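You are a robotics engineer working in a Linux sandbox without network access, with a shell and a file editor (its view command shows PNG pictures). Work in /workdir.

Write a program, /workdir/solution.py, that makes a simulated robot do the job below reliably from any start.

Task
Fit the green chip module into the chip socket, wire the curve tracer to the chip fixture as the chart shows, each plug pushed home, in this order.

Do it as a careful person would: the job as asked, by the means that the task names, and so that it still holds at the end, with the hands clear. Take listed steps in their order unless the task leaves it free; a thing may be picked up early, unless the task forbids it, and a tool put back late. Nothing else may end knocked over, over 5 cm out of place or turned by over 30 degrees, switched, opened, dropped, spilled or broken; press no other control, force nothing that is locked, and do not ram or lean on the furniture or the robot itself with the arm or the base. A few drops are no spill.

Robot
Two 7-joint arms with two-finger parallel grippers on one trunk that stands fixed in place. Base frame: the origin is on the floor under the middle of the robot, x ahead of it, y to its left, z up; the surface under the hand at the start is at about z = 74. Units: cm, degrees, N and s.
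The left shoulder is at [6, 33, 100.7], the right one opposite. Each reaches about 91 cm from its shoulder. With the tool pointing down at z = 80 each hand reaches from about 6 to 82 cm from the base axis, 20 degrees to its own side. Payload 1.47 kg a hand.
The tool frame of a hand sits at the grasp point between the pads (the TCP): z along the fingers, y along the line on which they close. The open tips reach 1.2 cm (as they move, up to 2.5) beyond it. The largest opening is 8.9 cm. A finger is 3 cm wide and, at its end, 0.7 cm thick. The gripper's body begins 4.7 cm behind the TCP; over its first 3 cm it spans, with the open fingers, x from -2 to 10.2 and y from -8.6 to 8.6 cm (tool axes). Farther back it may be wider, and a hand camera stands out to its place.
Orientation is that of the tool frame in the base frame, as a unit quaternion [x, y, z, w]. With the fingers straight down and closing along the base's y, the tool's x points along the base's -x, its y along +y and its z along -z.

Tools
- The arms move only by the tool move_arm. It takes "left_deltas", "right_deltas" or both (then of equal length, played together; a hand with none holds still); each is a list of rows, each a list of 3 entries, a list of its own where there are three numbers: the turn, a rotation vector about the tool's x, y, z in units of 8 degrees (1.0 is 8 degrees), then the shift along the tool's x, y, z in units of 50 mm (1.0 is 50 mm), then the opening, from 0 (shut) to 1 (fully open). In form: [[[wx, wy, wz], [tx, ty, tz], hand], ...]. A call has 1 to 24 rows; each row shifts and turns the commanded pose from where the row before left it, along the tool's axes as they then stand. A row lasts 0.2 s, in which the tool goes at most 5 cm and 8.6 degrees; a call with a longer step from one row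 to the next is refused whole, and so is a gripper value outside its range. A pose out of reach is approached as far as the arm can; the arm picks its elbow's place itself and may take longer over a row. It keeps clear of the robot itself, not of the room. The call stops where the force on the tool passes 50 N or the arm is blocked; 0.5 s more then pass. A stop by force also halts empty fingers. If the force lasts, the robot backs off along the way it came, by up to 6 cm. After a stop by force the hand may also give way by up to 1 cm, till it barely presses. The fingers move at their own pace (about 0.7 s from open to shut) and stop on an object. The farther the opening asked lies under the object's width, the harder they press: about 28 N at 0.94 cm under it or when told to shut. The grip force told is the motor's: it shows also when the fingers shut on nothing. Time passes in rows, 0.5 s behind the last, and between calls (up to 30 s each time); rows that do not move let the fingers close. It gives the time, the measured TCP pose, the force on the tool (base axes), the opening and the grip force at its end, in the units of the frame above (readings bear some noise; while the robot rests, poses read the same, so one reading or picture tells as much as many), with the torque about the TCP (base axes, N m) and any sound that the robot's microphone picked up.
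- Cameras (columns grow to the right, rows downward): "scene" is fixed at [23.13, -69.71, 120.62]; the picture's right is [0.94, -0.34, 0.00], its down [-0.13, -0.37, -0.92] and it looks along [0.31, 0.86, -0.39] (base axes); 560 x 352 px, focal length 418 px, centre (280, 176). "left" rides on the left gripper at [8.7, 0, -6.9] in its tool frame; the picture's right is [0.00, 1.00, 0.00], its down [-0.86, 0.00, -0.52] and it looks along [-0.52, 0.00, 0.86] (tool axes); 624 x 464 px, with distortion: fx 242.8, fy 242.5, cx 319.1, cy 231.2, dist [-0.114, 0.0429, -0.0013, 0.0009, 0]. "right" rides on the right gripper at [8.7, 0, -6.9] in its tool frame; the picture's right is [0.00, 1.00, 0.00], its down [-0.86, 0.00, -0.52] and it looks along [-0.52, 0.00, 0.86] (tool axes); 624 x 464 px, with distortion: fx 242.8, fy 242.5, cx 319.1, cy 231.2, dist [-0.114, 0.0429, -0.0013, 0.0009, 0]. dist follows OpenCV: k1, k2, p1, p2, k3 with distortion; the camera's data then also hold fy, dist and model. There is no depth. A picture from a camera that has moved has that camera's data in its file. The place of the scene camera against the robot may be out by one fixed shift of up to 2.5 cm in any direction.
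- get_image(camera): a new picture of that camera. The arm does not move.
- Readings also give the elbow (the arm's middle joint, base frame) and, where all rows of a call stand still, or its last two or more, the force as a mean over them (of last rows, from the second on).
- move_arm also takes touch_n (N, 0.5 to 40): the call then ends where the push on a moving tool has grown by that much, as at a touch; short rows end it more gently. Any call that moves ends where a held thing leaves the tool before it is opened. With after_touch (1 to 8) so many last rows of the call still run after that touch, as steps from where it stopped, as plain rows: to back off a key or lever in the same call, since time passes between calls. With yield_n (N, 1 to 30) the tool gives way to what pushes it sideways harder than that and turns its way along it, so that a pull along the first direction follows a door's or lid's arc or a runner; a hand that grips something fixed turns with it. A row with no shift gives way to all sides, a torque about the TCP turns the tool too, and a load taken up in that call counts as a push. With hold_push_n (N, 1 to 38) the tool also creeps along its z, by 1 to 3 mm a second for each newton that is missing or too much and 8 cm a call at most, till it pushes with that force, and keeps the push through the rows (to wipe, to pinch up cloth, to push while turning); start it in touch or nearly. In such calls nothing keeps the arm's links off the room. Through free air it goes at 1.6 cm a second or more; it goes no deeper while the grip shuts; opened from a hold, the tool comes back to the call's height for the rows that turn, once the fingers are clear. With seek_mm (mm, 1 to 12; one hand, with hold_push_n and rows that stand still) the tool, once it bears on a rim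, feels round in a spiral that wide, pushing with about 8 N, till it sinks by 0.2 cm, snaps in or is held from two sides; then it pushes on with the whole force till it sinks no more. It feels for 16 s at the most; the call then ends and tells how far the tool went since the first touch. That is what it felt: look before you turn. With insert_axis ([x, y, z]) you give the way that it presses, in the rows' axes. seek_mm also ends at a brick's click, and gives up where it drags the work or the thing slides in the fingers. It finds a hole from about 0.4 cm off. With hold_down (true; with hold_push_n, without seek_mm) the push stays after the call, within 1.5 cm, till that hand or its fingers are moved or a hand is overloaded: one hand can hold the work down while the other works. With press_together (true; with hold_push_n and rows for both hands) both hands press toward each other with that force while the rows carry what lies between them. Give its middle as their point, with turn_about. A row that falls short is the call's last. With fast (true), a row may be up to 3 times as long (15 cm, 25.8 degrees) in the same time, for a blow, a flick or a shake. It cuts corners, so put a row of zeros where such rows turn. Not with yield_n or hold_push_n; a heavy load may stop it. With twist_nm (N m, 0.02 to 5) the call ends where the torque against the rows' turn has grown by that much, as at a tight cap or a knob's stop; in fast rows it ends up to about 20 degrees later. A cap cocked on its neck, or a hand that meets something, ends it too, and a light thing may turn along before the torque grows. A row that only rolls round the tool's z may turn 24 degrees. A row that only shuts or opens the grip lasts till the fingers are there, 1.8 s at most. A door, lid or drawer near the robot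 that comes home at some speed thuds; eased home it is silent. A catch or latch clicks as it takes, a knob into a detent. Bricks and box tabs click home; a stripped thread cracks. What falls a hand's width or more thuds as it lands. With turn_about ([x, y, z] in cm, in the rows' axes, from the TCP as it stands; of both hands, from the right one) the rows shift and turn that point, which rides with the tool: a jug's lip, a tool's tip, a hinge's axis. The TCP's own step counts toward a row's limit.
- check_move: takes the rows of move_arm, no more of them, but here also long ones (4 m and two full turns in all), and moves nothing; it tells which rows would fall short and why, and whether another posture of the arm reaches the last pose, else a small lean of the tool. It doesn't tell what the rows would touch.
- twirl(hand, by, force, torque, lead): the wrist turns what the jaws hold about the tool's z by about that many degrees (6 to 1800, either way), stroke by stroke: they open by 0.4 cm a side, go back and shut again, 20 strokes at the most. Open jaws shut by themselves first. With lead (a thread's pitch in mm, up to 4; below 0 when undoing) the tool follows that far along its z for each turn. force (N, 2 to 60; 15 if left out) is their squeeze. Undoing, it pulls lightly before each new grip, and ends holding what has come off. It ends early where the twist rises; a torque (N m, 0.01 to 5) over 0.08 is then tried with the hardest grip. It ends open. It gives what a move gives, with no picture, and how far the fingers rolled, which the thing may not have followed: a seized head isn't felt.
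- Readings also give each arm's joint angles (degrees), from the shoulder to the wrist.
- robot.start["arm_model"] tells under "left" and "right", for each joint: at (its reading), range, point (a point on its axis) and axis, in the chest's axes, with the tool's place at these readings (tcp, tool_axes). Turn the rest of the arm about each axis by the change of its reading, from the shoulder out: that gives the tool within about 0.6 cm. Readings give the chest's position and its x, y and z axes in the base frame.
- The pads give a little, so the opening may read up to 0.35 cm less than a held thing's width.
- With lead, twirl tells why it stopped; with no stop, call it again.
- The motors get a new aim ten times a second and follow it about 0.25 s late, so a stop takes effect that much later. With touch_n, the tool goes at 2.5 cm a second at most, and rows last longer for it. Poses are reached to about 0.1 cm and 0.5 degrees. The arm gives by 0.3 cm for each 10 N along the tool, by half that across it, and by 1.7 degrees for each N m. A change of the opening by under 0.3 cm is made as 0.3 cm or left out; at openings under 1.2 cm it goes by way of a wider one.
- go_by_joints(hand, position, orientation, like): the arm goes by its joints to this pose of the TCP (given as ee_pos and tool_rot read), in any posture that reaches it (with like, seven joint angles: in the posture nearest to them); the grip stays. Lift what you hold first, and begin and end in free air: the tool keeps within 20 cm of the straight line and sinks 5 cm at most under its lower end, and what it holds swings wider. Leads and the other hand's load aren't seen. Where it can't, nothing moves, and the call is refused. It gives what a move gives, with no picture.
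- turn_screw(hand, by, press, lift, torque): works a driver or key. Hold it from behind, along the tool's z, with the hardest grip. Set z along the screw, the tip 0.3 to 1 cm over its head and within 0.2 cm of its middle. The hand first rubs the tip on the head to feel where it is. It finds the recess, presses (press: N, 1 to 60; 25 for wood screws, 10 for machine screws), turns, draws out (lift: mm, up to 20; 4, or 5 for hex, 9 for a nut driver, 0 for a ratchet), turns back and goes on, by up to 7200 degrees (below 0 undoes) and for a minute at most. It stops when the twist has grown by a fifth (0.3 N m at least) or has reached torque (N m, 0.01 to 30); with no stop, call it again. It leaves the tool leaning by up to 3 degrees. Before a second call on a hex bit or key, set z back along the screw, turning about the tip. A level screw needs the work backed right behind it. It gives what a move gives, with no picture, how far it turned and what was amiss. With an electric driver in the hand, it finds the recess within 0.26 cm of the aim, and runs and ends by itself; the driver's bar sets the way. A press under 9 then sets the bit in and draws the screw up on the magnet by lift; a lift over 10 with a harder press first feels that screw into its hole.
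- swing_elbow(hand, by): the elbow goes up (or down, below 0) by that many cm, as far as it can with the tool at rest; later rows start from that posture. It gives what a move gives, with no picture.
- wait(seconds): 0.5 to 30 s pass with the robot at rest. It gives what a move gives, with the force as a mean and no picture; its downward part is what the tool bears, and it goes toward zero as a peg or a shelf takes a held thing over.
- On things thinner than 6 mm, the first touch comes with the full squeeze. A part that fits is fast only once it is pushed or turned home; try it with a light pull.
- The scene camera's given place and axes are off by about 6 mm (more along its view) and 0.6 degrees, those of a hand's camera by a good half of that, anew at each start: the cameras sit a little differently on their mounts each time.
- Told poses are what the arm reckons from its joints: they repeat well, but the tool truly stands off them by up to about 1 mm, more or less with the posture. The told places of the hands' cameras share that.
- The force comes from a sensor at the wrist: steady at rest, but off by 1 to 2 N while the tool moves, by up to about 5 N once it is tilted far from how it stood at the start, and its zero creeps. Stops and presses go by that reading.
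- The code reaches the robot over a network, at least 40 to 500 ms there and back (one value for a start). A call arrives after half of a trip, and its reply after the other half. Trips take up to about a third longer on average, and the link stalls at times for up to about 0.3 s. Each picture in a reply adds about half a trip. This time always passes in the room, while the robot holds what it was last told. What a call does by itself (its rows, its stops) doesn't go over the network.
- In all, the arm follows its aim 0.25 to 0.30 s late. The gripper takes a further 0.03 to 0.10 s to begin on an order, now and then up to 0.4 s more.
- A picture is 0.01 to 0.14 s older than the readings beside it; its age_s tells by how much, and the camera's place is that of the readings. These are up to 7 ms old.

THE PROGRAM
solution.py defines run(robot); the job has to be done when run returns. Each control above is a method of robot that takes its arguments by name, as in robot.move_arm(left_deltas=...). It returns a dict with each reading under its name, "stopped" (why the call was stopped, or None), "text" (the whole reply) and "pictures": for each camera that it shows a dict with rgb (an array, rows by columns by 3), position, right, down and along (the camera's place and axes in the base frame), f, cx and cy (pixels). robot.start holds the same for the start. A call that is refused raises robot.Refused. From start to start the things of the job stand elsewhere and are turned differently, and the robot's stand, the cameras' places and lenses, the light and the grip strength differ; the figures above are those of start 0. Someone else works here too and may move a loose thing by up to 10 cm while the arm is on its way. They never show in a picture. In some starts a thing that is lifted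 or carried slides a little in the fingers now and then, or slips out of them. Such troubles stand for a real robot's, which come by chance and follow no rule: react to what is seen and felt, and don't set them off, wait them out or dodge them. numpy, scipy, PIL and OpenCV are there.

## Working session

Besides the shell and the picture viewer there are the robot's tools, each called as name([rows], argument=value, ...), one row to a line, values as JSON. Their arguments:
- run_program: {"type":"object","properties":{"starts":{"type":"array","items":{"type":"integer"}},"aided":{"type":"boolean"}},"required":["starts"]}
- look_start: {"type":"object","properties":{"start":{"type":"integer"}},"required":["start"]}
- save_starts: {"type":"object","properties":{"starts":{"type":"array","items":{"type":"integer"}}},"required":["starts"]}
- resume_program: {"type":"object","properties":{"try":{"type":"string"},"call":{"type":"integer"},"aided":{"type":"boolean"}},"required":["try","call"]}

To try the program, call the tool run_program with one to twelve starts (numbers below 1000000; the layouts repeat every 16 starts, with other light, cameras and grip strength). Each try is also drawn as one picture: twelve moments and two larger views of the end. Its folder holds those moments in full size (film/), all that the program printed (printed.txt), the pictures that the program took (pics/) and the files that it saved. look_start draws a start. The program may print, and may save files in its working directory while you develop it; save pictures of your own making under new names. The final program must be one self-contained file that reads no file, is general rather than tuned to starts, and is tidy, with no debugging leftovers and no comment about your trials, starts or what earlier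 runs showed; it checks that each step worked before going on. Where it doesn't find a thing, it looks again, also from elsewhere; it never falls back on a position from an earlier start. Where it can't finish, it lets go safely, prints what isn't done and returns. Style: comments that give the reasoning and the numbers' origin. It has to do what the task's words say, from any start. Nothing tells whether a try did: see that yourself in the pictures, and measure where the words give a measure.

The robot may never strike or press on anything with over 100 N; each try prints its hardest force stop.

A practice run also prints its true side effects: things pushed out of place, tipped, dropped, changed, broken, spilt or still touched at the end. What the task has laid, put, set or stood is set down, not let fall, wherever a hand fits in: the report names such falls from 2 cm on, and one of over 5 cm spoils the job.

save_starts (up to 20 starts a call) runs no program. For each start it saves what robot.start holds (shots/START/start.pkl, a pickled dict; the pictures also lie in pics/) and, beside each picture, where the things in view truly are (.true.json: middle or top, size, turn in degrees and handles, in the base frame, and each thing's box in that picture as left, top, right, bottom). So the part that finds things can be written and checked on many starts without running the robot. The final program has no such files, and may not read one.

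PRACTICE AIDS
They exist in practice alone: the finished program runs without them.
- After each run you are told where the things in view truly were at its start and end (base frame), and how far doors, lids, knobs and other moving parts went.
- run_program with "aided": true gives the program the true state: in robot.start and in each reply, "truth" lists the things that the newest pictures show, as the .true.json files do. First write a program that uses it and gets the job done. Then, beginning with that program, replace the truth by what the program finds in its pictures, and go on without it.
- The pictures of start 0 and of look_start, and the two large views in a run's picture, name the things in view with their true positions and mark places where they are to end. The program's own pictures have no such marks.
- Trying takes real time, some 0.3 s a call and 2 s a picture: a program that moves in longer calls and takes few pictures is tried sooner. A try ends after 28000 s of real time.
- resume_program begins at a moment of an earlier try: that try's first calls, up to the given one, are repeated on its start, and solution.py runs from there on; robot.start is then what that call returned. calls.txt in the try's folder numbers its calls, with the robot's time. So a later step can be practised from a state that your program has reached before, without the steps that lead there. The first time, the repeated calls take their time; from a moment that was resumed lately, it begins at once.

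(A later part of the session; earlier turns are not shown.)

```bash
cd /workdir; cat src/50_job.py | sed -n 420,820p
```

```text
            turned = wrap(hand.side * yaw, -50)
            return 10.0 * (not -12 < turned < 285) + 0.3 * (turned > 200)

        for opening in (PLUG_OPENING, 1.8):
            edge, narrow = opening / 2 + 0.75, PLUG_OPENING - opening
            if covered(anything, block(-2.2, 1.4, -edge, edge)) < 0.01:
                yield Grasp(narrow + awkward(pose[2]), middle + GRIP_ABOVE * UP - GRIP_BACK * ahead,
                            (pose[2], 0, 0), opening, barrel, True, GRIP_BACK)
            for back in (GRIP_BACK, -0.3, 1.4, -1.2, 2.0, -2.0):
                pads = block(-back - 1.6, -back + 1.6, -edge, edge)
                cords = covered(anything, pads)
                across = covered(anything, block(-back - 1.6, -back + 1.6, -0.5, 0.5))
                mess = 2 * cords + 25 * across + 40 * covered(thick, pads)
                for roll, yaw in product((0, 6, -6, 12, -12), (pose[2], pose[2] + 180)):
                    # The lower tip stays just off the table, or off the cords that lie under it.
                    room = BARREL / 2 - (0.35 if cords > 0.01 else 0.1)
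                    depth = room - (opening / 2 + 0.7) * abs(np.sin(np.radians(roll)))
                    reach = (finger_reach(opening) - max(depth, 0.15)) * tool(yaw, 0, roll)[:, 2]
                    cost = (1.2 + mess + awkward(yaw) + 0.2 * abs(back - GRIP_BACK) + abs(roll) / 30
                            + 5 * max(0.15 - depth, 0) + 0.3 * (yaw != pose[2]) + narrow / 2)
                    square = (back, roll, yaw) == (GRIP_BACK, 0, pose[2]) and mess - 2 * cords < 0.1
                    yield Grasp(cost - 0.4 * square, middle - back * ahead - reach, (yaw, 0, roll), opening,
                                barrel, square, back)
        # On a thin part the fingers open by 1.2 only, the least that the gripper goes to directly.
        low = TABLE + 0.05 + finger_reach(1.2)
        for back, aside, yaw in product((3.2, -3.2), (0, 0.3, -0.3), (pose[2], pose[2] + 180)):
            pads = block(-back - 1.6, -back + 1.6, aside - 1.35, aside + 1.35)
            beside = covered(thick, pads + [back, 0])  # a neighbour's bare pin doesn't show; its barrel does
            cost = (2.2 + 6 * covered(anything, pads) + 40 * covered(thick, pads) + 4 * beside
                    + awkward(yaw) + abs(aside) / 2)
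            position = at_height(middle - back * ahead + aside * heading(pose[2] + 90), low)
            yield Grasp(cost, position, (yaw, 0, 0), 1.2, (0.1, 1.0), False, back)
        for count, spot in enumerate(follow_cord(top, colour, pose)[2:14], 5):
            mess = 25 * covered(self.clutter(top, colour, spot)[0], block(-1.7, 1.7, -1.5, 1.5), spot)
            for yaw in (spot[2], spot[2] + 180):
                yield Grasp(2.8 + count / 20 + mess + awkward(yaw), at_height(spot, low), (yaw, 0, 0), 1.5,
                            (0.05, 0.6), False, count)

    def loose_plugs(self, top, colour, hand):
        """The plugs of a colour that are this hand's to fit, the outermost first."""
        plugs = [pose for pose in find_plugs(top, colour)
                 if all(np.hypot(*(pose - old)[:2]) > 0.7 for old in self.phantoms)]
        if all(colour not in box.plugged.values() for box in self.boxes):
            # Both ends are loose. They lie a cord apart, on either side of the gap between the boxes.
            plugs = [pose for pose in plugs if hand.side * (self.tracer.local(at_height(pose, 0))[1] + 17) > 0]
        return sorted(plugs, key=lambda pose: -hand.side * pose[1])

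    def seek_plug(self, hand, colour):
        """A wide top view and the pose in it of the hand's plug of this colour."""
        for view in self.search(hand):
            wide = self.table_view(view)
            for pose in self.loose_plugs(wide, colour, hand):
                return wide, pose
        raise Stuck(f"no loose {colour} plug was found")

    def pick_plug(self, hand, colour, pose, then=()):
        """Takes the plug and returns the grasp. Where that can't be done it works the plug out of
        its corner, or tries to, and returns None. `then` are poses to be reached next."""
        hand.opening = PLUG_OPENING
        yaw = pose[2] if -12 < wrap(hand.side * pose[2], -50) < 285 else pose[2] + 180
        above = at_height(pose, TRAVEL)
        self.limber(hand, (above, yaw), (at_height(pose, AXIS + GRIP_ABOVE),), (above,), *then)
        top = self.hover(hand, pose, yaw, AXIS)
        near = [p for p in find_plugs(top, colour) if np.hypot(*(p - pose)[:2]) < 2.5]
        note(colour, "wide", pose, "near", near)
        if not near:
            self.phantoms.append(pose)
            return None
        pose, point = near[0], at_height(near[0], AXIS)
        grasp = self.choose(self.plug_grasps(hand, top, colour, pose))
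        note("grasp", None if grasp is None else vars(grasp))
        if grasp is None or (grasp.cost > 3.6 and min(box.distance(point) for box in self.boxes) < 5.5):
            parts = [(point - back * heading(pose[2]), BARREL / 2) for back in (0, 1, -1)]
            parts += [(at_height(spot, AXIS), 0.2) for spot in follow_cord(top, colour, pose)[1:8]]
            if self.rake(hand, parts) or grasp is None:
                return None
        grasp.twist = grasp.angles[0] - pose[2]
        if not self.take(hand, grasp):
            return None
        if grasp.along < 4:
            return grasp
        # Drawn on by its cord, the plug slides to the free place where the cord was taken.
        self.failed.append(grasp)
        behind = at_height(grasp.position - point, 0)
        behind *= (grasp.along + 1) / np.linalg.norm(behind)
        hand.shift(1.5 * UP, touch=TUG)
        while self.clearance(hand.position + behind, grasp.angles, grasp.opening) < 1 and behind @ behind < 900:
            behind -= heading(self.fixture.yaw)
        hand.shift(behind, touch=TUG)
        hand.shift(-1.2 * UP, touch=3)
        hand.grip(grasp.opening)
        return None

    def lay_plug(self, hand, grasp, wide, colour, beyond):
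        """Lays the held plug on a free place from where it can be taken squarely."""
        anchors = [box.jack(i) for box in self.boxes for i, c in box.plugged.items() if c == colour]
        spot = self.free_spot(wide, grasp.position, hand, beyond, *anchors[:1])
        note("lay", colour, self.box_at(hand).local(at_height(spot, 74)), "beyond", beyond)
        self.set_down(hand, grasp, at_height(spot, 0) - grasp.along * heading(spot[2]), spot[2] + grasp.twist)

    # ------------------------------------------------------------ a lead under the fixture
    def free_leads(self):
        """A lead with a plug behind the line of the fixture's face runs under that box."""
        wide = self.table_view(self.lookout(self.right, (3, -17)))
        for colour in COLOURS:
            plugs = self.loose_plugs(wide, colour, self.right)
            if any(self.fixture.local(at_height(pose, 0))[0] > 0 for pose in plugs):
                self.free_lead(colour)

    def free_lead(self, colour):
        """Draws the lead's right end forward and outward until its cord has left the box. The feet
        are lower than a cord is thick and may have hooked it, so the box's front is lifted for that."""
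        hand, box = self.right, self.fixture
        for _ in range(4):
            grasp = self.pick_plug(hand, colour, self.seek_plug(hand, colour)[1])
            if grasp is None:
                continue
            # Leaning outward takes the camera out of the other hand's way.
            yaw, outward = hand.angles[0], min(box.local(hand.position)[1], -20)
            hand.move((hand.position + 3 * UP, yaw, -25 * np.cos(np.radians(grasp.twist))), touch=TUG)
            with self.front_lifted():
                free = hand.move((box.point(-11, outward, 7),), (box.point(-17, outward - 6, 10),), touch=TUG)
                note("drawn", free, hand.load, box.local(hand.position))
            relocate_box(hand.look(), box)
            if grasp.held_by(hand):
                self.set_down(hand, grasp, box.point(-12, -22, 0), yaw)
            if free:
                break
        relocate_box(self.lookout(hand), box)

    @contextmanager
    def front_lifted(self):
        """Meanwhile the left hand has the fixture by the socket's rim and tips it on its rear feet.
        A centimetre there lifts the front by 1.5; pushing back with 6 N spares the arm half the load."""
        hand, box = self.left, self.fixture
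        corner = box.point(SOCKET_BACK - 1.3, 0, box.height)  # for the fingertips' lowest corners
        poses = [(corner - tool(box.yaw, lean) @ [1.5, 0, finger_reach(SOCKET[1])], box.yaw, lean)
                 for lean in hand.lean(corner + 3 * UP) + np.array([10, 18])]
        with self.helping(hand, SOCKET[1] + 1.6, poses) as arrived:
            if not arrived:
                yield
                return
            hand.shift(0.1 * UP)
            hand.grip(0)
            lean, top = hand.angles[1], hand.position[2] + 1.0
            for step in range(1, 13):
                if hand.position[2] < top and abs(hand.width - SOCKET[1]) < 0.4:
                    give = np.clip((hand.load + 6 * heading(box.yaw)) / SOFT, -0.3, 0.3)
                    hand.move((hand.position + at_height(give, 0.3), box.yaw, lean - min(step, 8)))
                    note("lifting", hand.position[2] - top + 1, hand.load, hand.angles, hand.width)
            try:
                yield
            finally:
                hand.move((hand.position - 0.6 * UP - 0.6 * heading(box.yaw), box.yaw, lean), speed=0.2)
                hand.press(np.zeros(3))
                note("lowered", hand.position[2] - top + 1, hand.load)
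                hand.grip(SOCKET[1] + 1.6)

    # ------------------------------------------------------------ into the jacks
    def sighting(self, box, index, aside=6.5):
        """Where the hand looks at a jack from: aside, so that the fingers don't hide it."""
        offset = box.offsets[index]
        return box.point(-7.5, offset + (aside if offset < 2 else -aside), 12.5)

    def connect(self, box, index, colour):
        """Puts a plug of this colour into a jack."""
        hand, tugs = self.hand_at(box), 0
        for _ in range(TRIES):
            wide, pose = self.seek_plug(hand, colour)
            sighting, plan = self.sighting(box, index), Insertion(hand, box, index)
            grasp = self.pick_plug(hand, colour, pose, [(sighting, box.yaw), plan.pose_at(-2.4), plan.pose_at(PIN + 1)])
            if grasp is None:
                continue
            carried = False
            if grasp.square:
                self.make_way(hand, box.jack(index))
                carried = hand.move((at_height(hand.position, sighting[2]),), (sighting, box.yaw), touch=TUG)
                tugs += not carried and grasp.held_by(hand)
                note("carried", carried, hand.load, hand.width)
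            sighted = carried and self.sight(hand, box, index)
            if sighted and grasp.held_by(hand) and self.insert(hand, box, index, colour, grasp):
                return
            if grasp.held_by(hand):
                beyond = max([hand.side * box.offsets[i] + 4.5 for i in box.plugged], default=-np.inf)
                self.lay_plug(hand, grasp, wide, colour, beyond)
            if carried:
                self.find_again(box)
            if tugs == 2:
                tugs = 0
                self.free_lead(colour)
        raise Stuck(f"the {colour} plug would not go into the {box.name}")

    def sight(self, hand, box, index):
        """Takes a fresh fix on the box, which may have been nudged since it was last seen. False if
        it is not where it was; a last free ring, though, may well be hidden by a cord."""
        note("before sighting", box.pose)
        found = relocate_box(hand.look(), box)
        if not found and hand.move((self.sighting(box, index, -6.5),), touch=TUG):
            found = relocate_box(hand.look(), box)
        note("sighted", found, box.pose)
        return found or len(box.free) < 2

    def insert(self, hand, box, index, colour, grasp):
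        """Takes the held plug into its jack. True if it stays there."""
        pin = Insertion(hand, box, index, grasp.position[2] - AXIS)
        if pin.enter():
            self.push_home(pin, box, index)
        if not pin.holds():
            return False
        pin.let_go()
        box.plugged[index] = colour
        self.inspect(box, [index], doubt=not pin.home)
        return index in box.plugged

    def push_home(self, pin, box, index):
        """Works an entered plug in until it snaps. If the box slides away first, it is held down."""
        pin.work_in(np.arange(6, 16, 0.4), PIN + 0.35, pin.lean - 10)
        if not pin.home:
            note("sliding", pin.depth, pin.hand.load)
            pin.twist(0, MOST_LEAN)
            helper = self.other(pin.hand)
            with self.helping(helper, 0, self.holding_poses(helper, box, index)) as arrived:
                if arrived:
                    helper.press(32 * UP)
                    note("held down", box.local(helper.position), helper.angles, helper.load)
                    pin.work_in(np.arange(10, 32, 1.0), pin.depth + 1.0, 8)
                    pin.ease()
        note("home", pin.home, "depth %.2f" % pin.depth, pin.hand.load, pin.shift_to(pin.depth))
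        pin.ease()
        if pin.home and pin.depth > PIN + 0.4:
            box.pose[:2] -= pin.shift_to(PIN)[:2]

    def holding_poses(self, hand, box, index):
        """Poses in which the shut fingertips bear on a box's top, as near the jack's line as the
        other hand leaves room for. The hand leans away, which also gains it reach."""
        line = hand.side * box.offsets[index]
        for (back, aside), share in product(((8, 10), (5, 10), (4, 14), (4, box.length)), (0, 0.5, 1)):
            spot = box.point(back, hand.side * min(line + aside, box.length / 2 - 1.3), box.height)
            yaw = 180 + (1 - share) * (box.yaw - 80 * hand.side) + share * bearing(spot - hand.shoulder)
            yield spot - tool(yaw, -50) @ [-1.5, 0, finger_reach(0)], yaw, -50

    def inspect(self, box, indices, doubt=False):
        """Looks at plugs in their jacks. One that stands out, or is in doubt, is pushed again. A jack
        counts as free again if no plug shows in it from two sides, and its bare ring does."""
        hand, seen, views = self.hand_at(box), {}, []
        for aside in (5, -5):
            self.travel(hand, box.point(-4, box.offsets[indices].mean() + aside * hand.side, 15), box.yaw)
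            views.append(hand.look())
            relocate_box(views[-1], box)
            for index in indices:
                out = stand_out(views[-1], box, index, box.plugged[index])
                note("inspect", box.name, index, box.plugged[index], out, box.pose)
                if out is not None:
                    seen[index] = min(out, seen.get(index, out))
            if len(seen) == len(indices) and max(seen.values()) < PROUD:
                break
        for index in indices:
            if index not in seen:
                colour = box.plugged.pop(index)
                if not doubt and all(index not in dict(find_rings(view, box)) for view in views):
                    box.plugged[index] = colour
            elif doubt or seen[index] >= PROUD:
                self.push_again(hand, box, index, seen[index])

    def push_again(self, hand, box, index, out):
        """Takes a plug where it stands in its jack, `out` from the panel, and pushes it home."""
        pin, hand.opening = Insertion(hand, box, index), PLUG_OPENING
        place, *angles = pin.pose_at(np.clip(PIN + 3.2 - out, 0, PIN))
        fingers = tool(*angles)[:, 2]
        note("push again", index, out)
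        self.travel(hand, place - 2.5 * fingers, *angles)
        hand.shift(place - 1.6 * fingers - hand.position)
        if hand.shift(place - hand.position, speed=0.4, touch=4):
            hand.tare()
            hand.grip(0)
            if hand.width > 1:
                self.push_home(pin, box, index)
            pin.let_go()

    # ------------------------------------------------------------ the order of the leads
    def shade_limit(self, box, index, pose):
        """How far outward a cord will hang once the plug at this pose has been taken to this jack.
        Carried inward, a cord doubles back about half way."""
        side = self.hand_at(box).side
        jack, plug = side * box.offsets[index], side * box.local(at_height(pose, 0))[1]
        return max(jack, (jack + plug) / 2) + 4.5

    def in_the_way(self, box, index, colour, plugs):
        """The colours of those loose plugs that the cord of this one would come to hang over."""
        if colour not in plugs:
            return []
        limit = self.shade_limit(box, index, plugs[colour])
        return [other for other, pose in plugs.items()
                if other != colour and self.shaded(self.hand_at(box), at_height(pose, 0), limit)]

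    def survey(self, box):
        """A wide top view and the poses of the plugs, by colour, that are still to go into a box."""
        hand = self.hand_at(box)
        wide = self.table_view(self.lookout(hand))
        return wide, {colour: pose for colour in COLOURS if colour not in box.plugged.values()
                      for pose in self.loose_plugs(wide, colour, hand)[:1]}

    def wire_box(self, box, jacks, in_order):
        """Fills the jacks, {colour: index}, after moving aside the plugs that cords would cover."""
        hand, moves, given_up = self.hand_at(box), 0, []
        while todo := [c for c, index in jacks.items() if index not in box.plugged and c not in given_up]:
            wide, plugs = self.survey(box)
            covered = {colour: self.in_the_way(box, jacks[colour], colour, plugs) for colour in todo}
            colour = todo[0] if in_order else min(todo, key=lambda c: len(covered[c]) + 9 * (c not in plugs))
            note("next", colour, covered)
            if covered[colour] and moves < 4:
                moves, other = moves + 1, covered[colour][0]
                earlier = todo[:todo.index(other)] if in_order and other in todo else [colour]
                beyond = max(self.shade_limit(box, jacks[c], plugs[c]) for c in earlier if c in plugs)
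                grasp = self.pick_plug(hand, other, plugs[other])
                if grasp is not None:
                    self.lay_plug(hand, grasp, wide, other, beyond)
                continue
            try:
                self.connect(box, jacks[colour], colour)
            except Stuck as trouble:
                print("Trouble:", trouble)
                given_up.append(colour)
            moves, self.phantoms, self.failed = 0, [], []

    def missing(self):
        """What is still to be done, in words."""
        steps = [] if self.chip_fitted else ["the chip module into its socket"]
        return steps + [f"the {colour} lead into the {box.name}" for box in self.boxes
                        for colour in COLOURS if colour not in box.plugged.values()]

    def wire(self):
        """The tracer's ends come first: that gives each lead the slack to lay its other end aside.
        The connections are then completed in the order of the chart, and all are looked over."""
        self.free_leads()
        for _ in range(ROUNDS):
            self.wire_box(self.tracer, {c: COLOURS.index(c) for c in COLOURS[::-1]}, in_order=False)
            self.wire_box(self.fixture, dict(self.wiring), in_order=True)
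            for box in self.boxes:
                if box.plugged:
                    self.inspect(box, list(box.plugged))
            if not self.missing():
                break
        self.chip_fitted = chip_in_socket(self.socket_view(), self.fixture)

    def stand_clear(self):
        """Sets down whatever a hand still holds, and lifts both hands away."""
        for hand in self.hands:
            if hand.opening == 0 and hand.width > 0.15:
                hand.shift((AXIS + GRIP_ABOVE - hand.position[2]) * UP, speed=0.5, touch=3)
                hand.grip(hand.width + 1.0)
            if all(box.pose is not None for box in self.boxes):
                self.travel(hand, self.lookout_place(hand), 0)


def run(robot):
    job = Job(robot)
    try:
        job.get_bearings()
        job.fit_chip()
        job.wire()
    except (Stuck, robot.Refused) as trouble:
        print("Stopped:", trouble)
    job.stand_clear()
    print("Not done: " + "; ".join(job.missing()) if job.missing() else "Done.")
```

```bash
cd /workdir; cat src/10_geometry.py src/40_hand.py src/45_insertion.py
```

```text
from contextlib import contextmanager
from itertools import cycle, product

import cv2
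import numpy as np
from scipy.optimize import least_squares, linear_sum_assignment
from scipy.spatial.transform import Rotation

# ---------------------------------------------------------------- geometry
UP = np.array([0.0, 0.0, 1.0])
DOWN = np.diag([-1.0, 1.0, -1.0])  # tool axes: fingers down, closing along y
TABLE = 74.0


def turn(axis, degrees):
    return Rotation.from_euler(axis, degrees, degrees=True).as_matrix()


def tool(yaw, pitch=0.0, roll=0.0):
    """Tool axes for a heading. The heading is where the tool's -x points, as does a held pin.

    Pitch swings the fingers toward the heading, roll swings them to its left.
    """
    return turn("z", yaw) @ turn("x", roll) @ turn("y", -pitch) @ DOWN


def heading(yaw):
    return turn("z", yaw)[:, 0]


def bearing(vector):
    return float(np.degrees(np.arctan2(vector[1], vector[0])))


def wrap(degrees, low=-180.0):
    return (degrees - low) % 360.0 + low


def at_height(point, z):
    return np.array([point[0], point[1], z], float)


def disc(diameter):
    size = int(round(diameter)) | 1
    return cv2.getStructuringElement(cv2.MORPH_ELLIPSE, (size, size))


def peak(score):
    """Column and row of a map's maximum, refined by a parabola, and its value."""
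    row, col = np.unravel_index(np.argmax(score), score.shape)

    def refine(line, i):
        if not 0 < i < len(line) - 1:
            return float(i)
        a, b, c = line[i - 1:i + 2]
        return i + 0.5 * (a - c) / min(a - 2 * b + c, -1e-9)

    return refine(score[row], col), refine(score[:, col], row), float(score[row, col])


class View:
    """A hand camera's picture with its pose. `mount` (shift, turn) corrects the told pose."""

    def __init__(self, picture, mount):
        self.rgb, self.mount = picture["rgb"], mount
        self.told_origin = np.array(picture["position"], float)
        self.told_axes = np.array([picture[k] for k in ("right", "down", "along")], float).T
        self.focal = np.array([picture["f"], picture.get("fy", picture["f"])])
        self.centre = np.array([picture["cx"], picture["cy"]])
        self.dist = np.array(picture.get("dist", [0.0] * 5), float)
        self.clear = np.ones(self.rgb.shape[:2], np.float32)  # 0 where the gripper is in the way
        # The table is white and fills most of a picture, so it gives the white balance.
        pixels = self.rgb[:260:3, ::3].reshape(-1, 3).astype(np.float32)
        pale = pixels[pixels.min(1) >= np.percentile(pixels.min(1), 70)]
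        self.image = self.rgb.astype(np.float32) / np.median(pale, axis=0)

    @property
    def origin(self):
        return self.told_origin + self.told_axes @ self.mount[:3]

    @property
    def axes(self):
        return self.told_axes @ Rotation.from_rotvec(self.mount[3:]).as_matrix()

    def project(self, points):
        local = (np.asarray(points) - self.origin) @ self.axes
        depth = np.maximum(local[..., 2], 1e-3)
        x, y = np.clip(local[..., 0] / depth, -3, 3), np.clip(local[..., 1] / depth, -3, 3)
        k1, k2, p1, p2, k3 = self.dist
        r2 = x * x + y * y
        radial = 1 + r2 * (k1 + r2 * (k2 + r2 * k3))
        bent = [x * radial + 2 * p1 * x * y + p2 * (r2 + 2 * x * x),
                y * radial + 2 * p2 * x * y + p1 * (r2 + 2 * y * y)]
        return np.stack(bent, -1) * self.focal + self.centre

    def sample(self, points, image=None):
        """Colours (or values of `image`) at a 2D array of points; 0 outside the picture."""
        pixels = self.project(points).astype(np.float32)
        return cv2.remap(self.image if image is None else image, pixels, None, cv2.INTER_LINEAR)

    def sees(self, points):
        return self.sample(points, self.clear) > 0.99


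class Patch:
    """A grid of points on a plane, for looking at that plane head-on in centimetres."""

    def __init__(self, middle, across, down, width, height, step):
        self.across, self.down, self.step = np.asarray(across, float), np.asarray(down, float), step
        self.half = np.array([round(width / 2 / step), round(height / 2 / step)])
        self.middle = np.asarray(middle, float)
        self.u, self.v = np.meshgrid(*[np.arange(-n, n + 1) * step for n in self.half])
        self.points = self.middle + self.u[..., None] * self.across + self.v[..., None] * self.down

    def point(self, col, row):
        u, v = (np.array([col, row]) - self.half) * self.step
        return self.middle + u * self.across + v * self.down

    def cell(self, points):
        offset = np.asarray(points) - self.middle
        return np.stack([offset @ self.across, offset @ self.down], -1) / self.step + self.half


def level_patch(middle, width, height, step, yaw=0.0):
    return Patch(middle, heading(yaw), heading(yaw + 90), width, height, step)


# ---------------------------------------------------------------- a hand
FULL_OPENING = 8.89
# Two postures for a heading of 0. With the elbow out the last joint has room on the arm's own
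# side; with the elbow forward the first joint has room to reach across.
ELBOW_OUT = [86.0, -51.0, -59.0, 138.5, -43.0, 78.0, -129.0]
ELBOW_FORWARD = [30.0, 15.0, 0.0, 105.0, 0.0, 65.0, -150.0]
SOFT, HARD = 20.0, 35.0  # N for each cm of push asked: the arm's stiffness lies between these
TUG = 6.0  # N: more than a lead drags with, less than moves a box


class Stuck(Exception):
    """A step could not be done."""


class Link:
    """The way to the robot. It keeps the latest readings and counts the snaps that were heard."""

    def __init__(self, robot):
        self.robot, self.readings, self.snaps = robot, dict(robot.start), 0

    def ask(self, control, **arguments):
        reply = getattr(self.robot, control)(**arguments)
        self.snaps += "snap" in reply["text"].partition("heard:")[2]
        return reply

    def do(self, control, **arguments):
        self.readings.update(self.ask(control, **arguments))


def finger_reach(opening):
    """How far the tips stand beyond the TCP; they swing back as they open."""
    return float(np.interp(opening, [2.6, 4.0, 6.0, FULL_OPENING], [2.48, 2.39, 2.08, 1.2]))


def gripper_points(opening):
    """Points on the gripper's outline in the tool frame, measured on side views of it."""
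    tip, pad = finger_reach(opening), opening / 2
    knuckle = np.array([5.2 + 0.42 * opening, -3.65 - 0.3 * opening])
    points = [(x, pad + y, z) for x in (-1.5, 0, 1.5)
              for y, z in ((0, tip), (0.7, tip), (1.35, tip - 1), (1.35, -1))]
    points += [(x, y, z) for x in (-0.8, 0.8) for y, z in np.linspace([pad + 1.35, -1.2], knuckle, 6)]
    points += [(x, y, -4.7) for x in (-2.3, 2.6) for y in (0, 2.6, 5.2)]  # the body
    points += [(-3.1, 5.2, -9), (3.3, 5.2, -9), (-5.7, 1.8, -7.8)]
    points += [(7.0, 2.2, -7.7), (9.6, 2.2, -6.0), (10.8, 2.2, -8.0)]  # the camera
    points = np.array(points)
    return np.r_[points, points * [1, -1, 1]]


class Hand:
    """One arm with its gripper and camera. A pose is (position, yaw, pitch, roll), see tool()."""

    def __init__(self, link, name):
        self.link, self.readings, self.name = link, link.readings, name
        self.side = 1 if name == "left" else -1
        self.shoulder = np.array([6.0, 33.0 * self.side, 100.7])
        self.opening = min(self.width, FULL_OPENING)
        self.zero = np.zeros(3)  # what the force sensor reads while nothing touches
        self.mount = np.zeros(6)
        self.fingers = None  # where the shut fingers are in the picture

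    @property
    def position(self):
        return np.array(self.readings[self.name + "_ee_pos"], float)

    @property
    def axes(self):
        return Rotation.from_quat(self.readings[self.name + "_tool_rot"]).as_matrix()

    @property
    def load(self):
        return self.readings[self.name + "_contact_force"] - self.zero

    def tare(self):
        self.zero = self.zero + self.load

    @property
    def width(self):
        return self.readings[self.name + "_gripper_width"]

    @property
    def last_joint(self):
        return self.readings[self.name + "_joint angles"][6]

    @property
    def angles(self):
        """Yaw, pitch and roll. The last joint reads about -150 at a yaw of 0, and counts turns."""
        yaw, roll, pitch = Rotation.from_matrix(self.axes @ DOWN).as_euler("ZXY", degrees=True)
        return np.array([self.side * wrap(self.side * yaw, self.last_joint + 150 - 180), -pitch, roll])

    def lean(self, position):
        """How many degrees the hand has to lean toward its shoulder to get to a place with room to
        spare. Upright it reaches 73 cm at z = 80, less higher up, and a degree adds 0.4 cm."""
        stretch = np.hypot(*(position - self.shoulder)[:2]) + 0.25 * (position[2] - 80)
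        return float(np.clip(3 * (stretch - 70), 0, 20))

    def path(self, poses, speed=4.5, swing=7.0):
        """(position, angles) from here through the poses, at most `speed` cm and `swing` degrees
        apart. A pose without angles keeps those before it. Turns keep off the last joint's stop."""
        path = [np.r_[self.position, self.angles]]
        for position, *angles in poses:
            if angles:
                angles = [self.side * wrap(self.side * angles[0], -50), *angles[1:], 0, 0][:3]
            goal = np.r_[position, angles or path[-1][3:]]
            change = goal - path[-1]
            count = np.ceil(max(np.linalg.norm(change[:3]) / speed, np.linalg.norm(change[3:]) / swing, 1))
            path += list(np.linspace(path[-1], goal, int(count) + 1)[1:])
        return [(pose[:3], pose[3:]) for pose in path]

    def rows(self, poses, *steps):
        path = [(position, tool(*angles)) for position, angles in self.path(poses, *steps)]
        return [[(Rotation.from_matrix(axes.T @ next_axes).as_rotvec(degrees=True) / 8).tolist(),
                 (axes.T @ (there - here) / 5).tolist(), self.opening / FULL_OPENING]
                for (here, axes), (there, next_axes) in zip(path, path[1:])]

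    def reaches(self, *poses):
        rows = self.rows(poses, 40, 40)[:24]
        return "fall short" not in self.link.ask("check_move", **{self.name + "_deltas": rows})["text"]

    def play(self, rows, **options):
        """Runs rows, 24 to a call. False if the robot stopped them."""
        for first in range(0, len(rows), 24):
            self.link.do("move_arm", **{self.name + "_deltas": rows[first:first + 24]}, **options)
            if self.readings["stopped"]:
                return False
        return True

    def move(self, *poses, speed=4.5, touch=None):
        """Goes through the poses, stopping at a push of `touch` newtons. True if it arrived."""
        options = {} if touch is None else {"touch_n": touch}
        return (self.play(self.rows(poses, speed), **options)
                and "out of reach" not in self.readings["text"])

    def shift(self, by, speed=4.5, touch=None):
        """Moves by this much without turning. It adds to whatever the arm is pushing with."""
        return self.move((self.position + by,), speed=speed, touch=touch)

    def press(self, load):
        """From a touch, pushes on until the tool bears about this load."""
        for _ in range(10):
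            lacking = load - self.load
            size = np.linalg.norm(lacking)
            if size < 4 or not self.shift(-lacking * min(1 / HARD, 0.6 / size), speed=0.3):
                break

    def feel_along(self, step):
        """A step that also gives way to the sideways load. The arm yields askew to a push, by half
        as much across it as along it, which would soon wedge a pin in its hole."""
        sideways = self.load - step * (self.load @ step) / (step @ step)
        return self.shift(step + np.clip(sideways / SOFT, -0.3, 0.3), speed=0.2)

    def hold(self, rows=1, **options):
        return self.play([[[0, 0, 0], [0, 0, 0], self.opening / FULL_OPENING]] * rows, **options)

    def grip(self, opening):
        self.opening = opening
        self.hold()

    def unwind(self, position, *angles, like=ELBOW_OUT):
        """Goes to a pose in free air by the joints, into a chosen posture. True if it could."""
        try:
            self.link.do("go_by_joints", hand=self.name, position=[float(v) for v in position], like=like,
                         orientation=Rotation.from_matrix(tool(*angles)).as_quat().tolist())
        except self.link.robot.Refused:
            return False
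        return True

    def look(self):
        view = View(self.link.ask("get_image", camera=self.name)["pictures"][self.name], self.mount)
        if self.fingers is not None:
            self.mask(view)
        return view

    def mask(self, view):
        # At the fingers a centimetre is 22 pixels; below row 385 come the knuckles and the body.
        wider = np.ones((7, 7 + 2 * round(12 * self.width)), np.uint8)
        view.clear = 1 - cv2.dilate(self.fingers, wider).astype(np.float32)
        view.clear[385:] = 0


# ---------------------------------------------------------------- pushing a plug home
GRIP_BACK = 0.6  # the TCP behind the barrel's middle: the pads then stop 0.6 short of the panel
GRIP_ABOVE = 2.05  # and above its axis: the fingertips then reach 0.4 past it
PIN_TIP = 3.0  # the pin's tip ahead of the barrel's middle
PIN = 1.5
PLUG_OPENING = 2.2  # the open fingers still fit between plugs in neighbouring jacks
MOST_LEAN = 20.0  # rolled any farther round a plug, the gripper's body meets the box's top


class Insertion:
    """A held plug on its way into a jack. Depths are those of the pin's tip past the panel.

    Only the snap tells that it is home: a box may slide away under less than the plug needs.
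    The hand is upright, or leans outward round the plug's axis to gain reach.
    """

    def __init__(self, hand, box, index, below=GRIP_ABOVE):
        self.hand, self.jack, self.yaw, self.ahead = hand, box.jack(index), box.yaw, heading(box.yaw)
        self.tip = np.array([-GRIP_BACK - PIN_TIP, 0, below])
        self.lean = hand.lean(self.jack + below * UP)
        self.snaps = hand.link.snaps

    def pose(self, tip, lean):
        angles = (self.yaw, 0, -self.hand.side * lean)
        return (tip - tool(*angles) @ self.tip, *angles)

    def pose_at(self, depth):
        return self.pose(self.jack + depth * self.ahead, self.lean)

    def shift_to(self, depth):
        return self.jack + depth * self.ahead - self.hand.position - self.hand.axes @ self.tip

    @property
    def depth(self):
        return -self.shift_to(0) @ self.ahead

    @property
    def push(self):
        return -self.hand.load @ self.ahead

    @property
    def home(self):
        return self.hand.link.snaps > self.snaps

    def enter(self):
        """Brings the pin into the mouth of the jack, by feel if need be. True if it is in."""
        ready, *angles = self.pose_at(-2.4)
        if not (self.hand.move((ready + 5 * UP, *angles), speed=2) and self.hand.move((ready,), touch=TUG)):
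            return False
        # Short steps, all forward, take up the joints' play and leave the aim within a millimetre.
        for stand_off in (-1.4, -0.6):
            self.hand.shift(self.shift_to(stand_off))
        self.hand.tare()
        note("aim error", self.shift_to(self.depth))
        self.hand.shift(self.shift_to(0.55), speed=0.2, touch=4)
        note("touch at %.2f" % self.depth, self.shift_to(self.depth), self.hand.load)
        self.feel(0.3, lambda: self.depth > 0.7 or self.push > 5)
        touched = self.depth
        if touched < 0.35 and not self.home:
            self.hand.hold(4, hold_push_n=8, seek_mm=5, insert_axis=[-1, 0, 0])
            note("seek to %.2f" % self.depth, self.shift_to(self.depth))
        return self.home or self.depth > min(0.35, touched + 0.2)

    def feel(self, step, enough):
        """Goes in, or out, by steps until the plug snaps home or it is `enough()`."""
        for _ in range(16):
            if self.home or enough() or not self.hand.feel_along(step * self.ahead):
                return

    def twist(self, push, lean):
        """Rolls the plug round its own axis to this lean, and brings the load toward this push."""
        hand = self.hand
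        tip = hand.position + hand.axes @ self.tip
        start = np.r_[tip, -hand.side * hand.angles[2]]
        end = np.r_[tip + np.clip((hand.load + push * self.ahead) / 25, -0.3, 0.3), lean]
        return hand.move(*[self.pose(step[:3], step[3]) for step in np.linspace(start, end, 5)[1:]])

    def work_in(self, pushes, deepest, least_lean):
        """Twists to and fro under a growing push. That turns the friction, up to 35 N in a
        straight push, sideways, and the pin creeps home under some 10 N."""
        leans = (min(least_lean + 20, MOST_LEAN), least_lean)
        for push, lean in zip(pushes, cycle(leans)):
            if self.home or self.depth > deepest or not self.twist(push, lean):
                return

    def holds(self):
        """Whether the jack keeps the plug. One that follows a light pull is drawn back."""
        self.feel(-0.4, lambda: self.depth < -0.3 or self.push < -5)
        if self.home or self.depth >= -0.3:
            return True
        self.hand.shift(min(-2.4 - self.depth, 0) * self.ahead)
        return False

    def ease(self):
        """Takes the load off, rather by too little than too much: a plug may pull out at 5 N."""
        self.hand.shift(self.hand.load / HARD)

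    def let_go(self):
        self.hand.grip(PLUG_OPENING)
```

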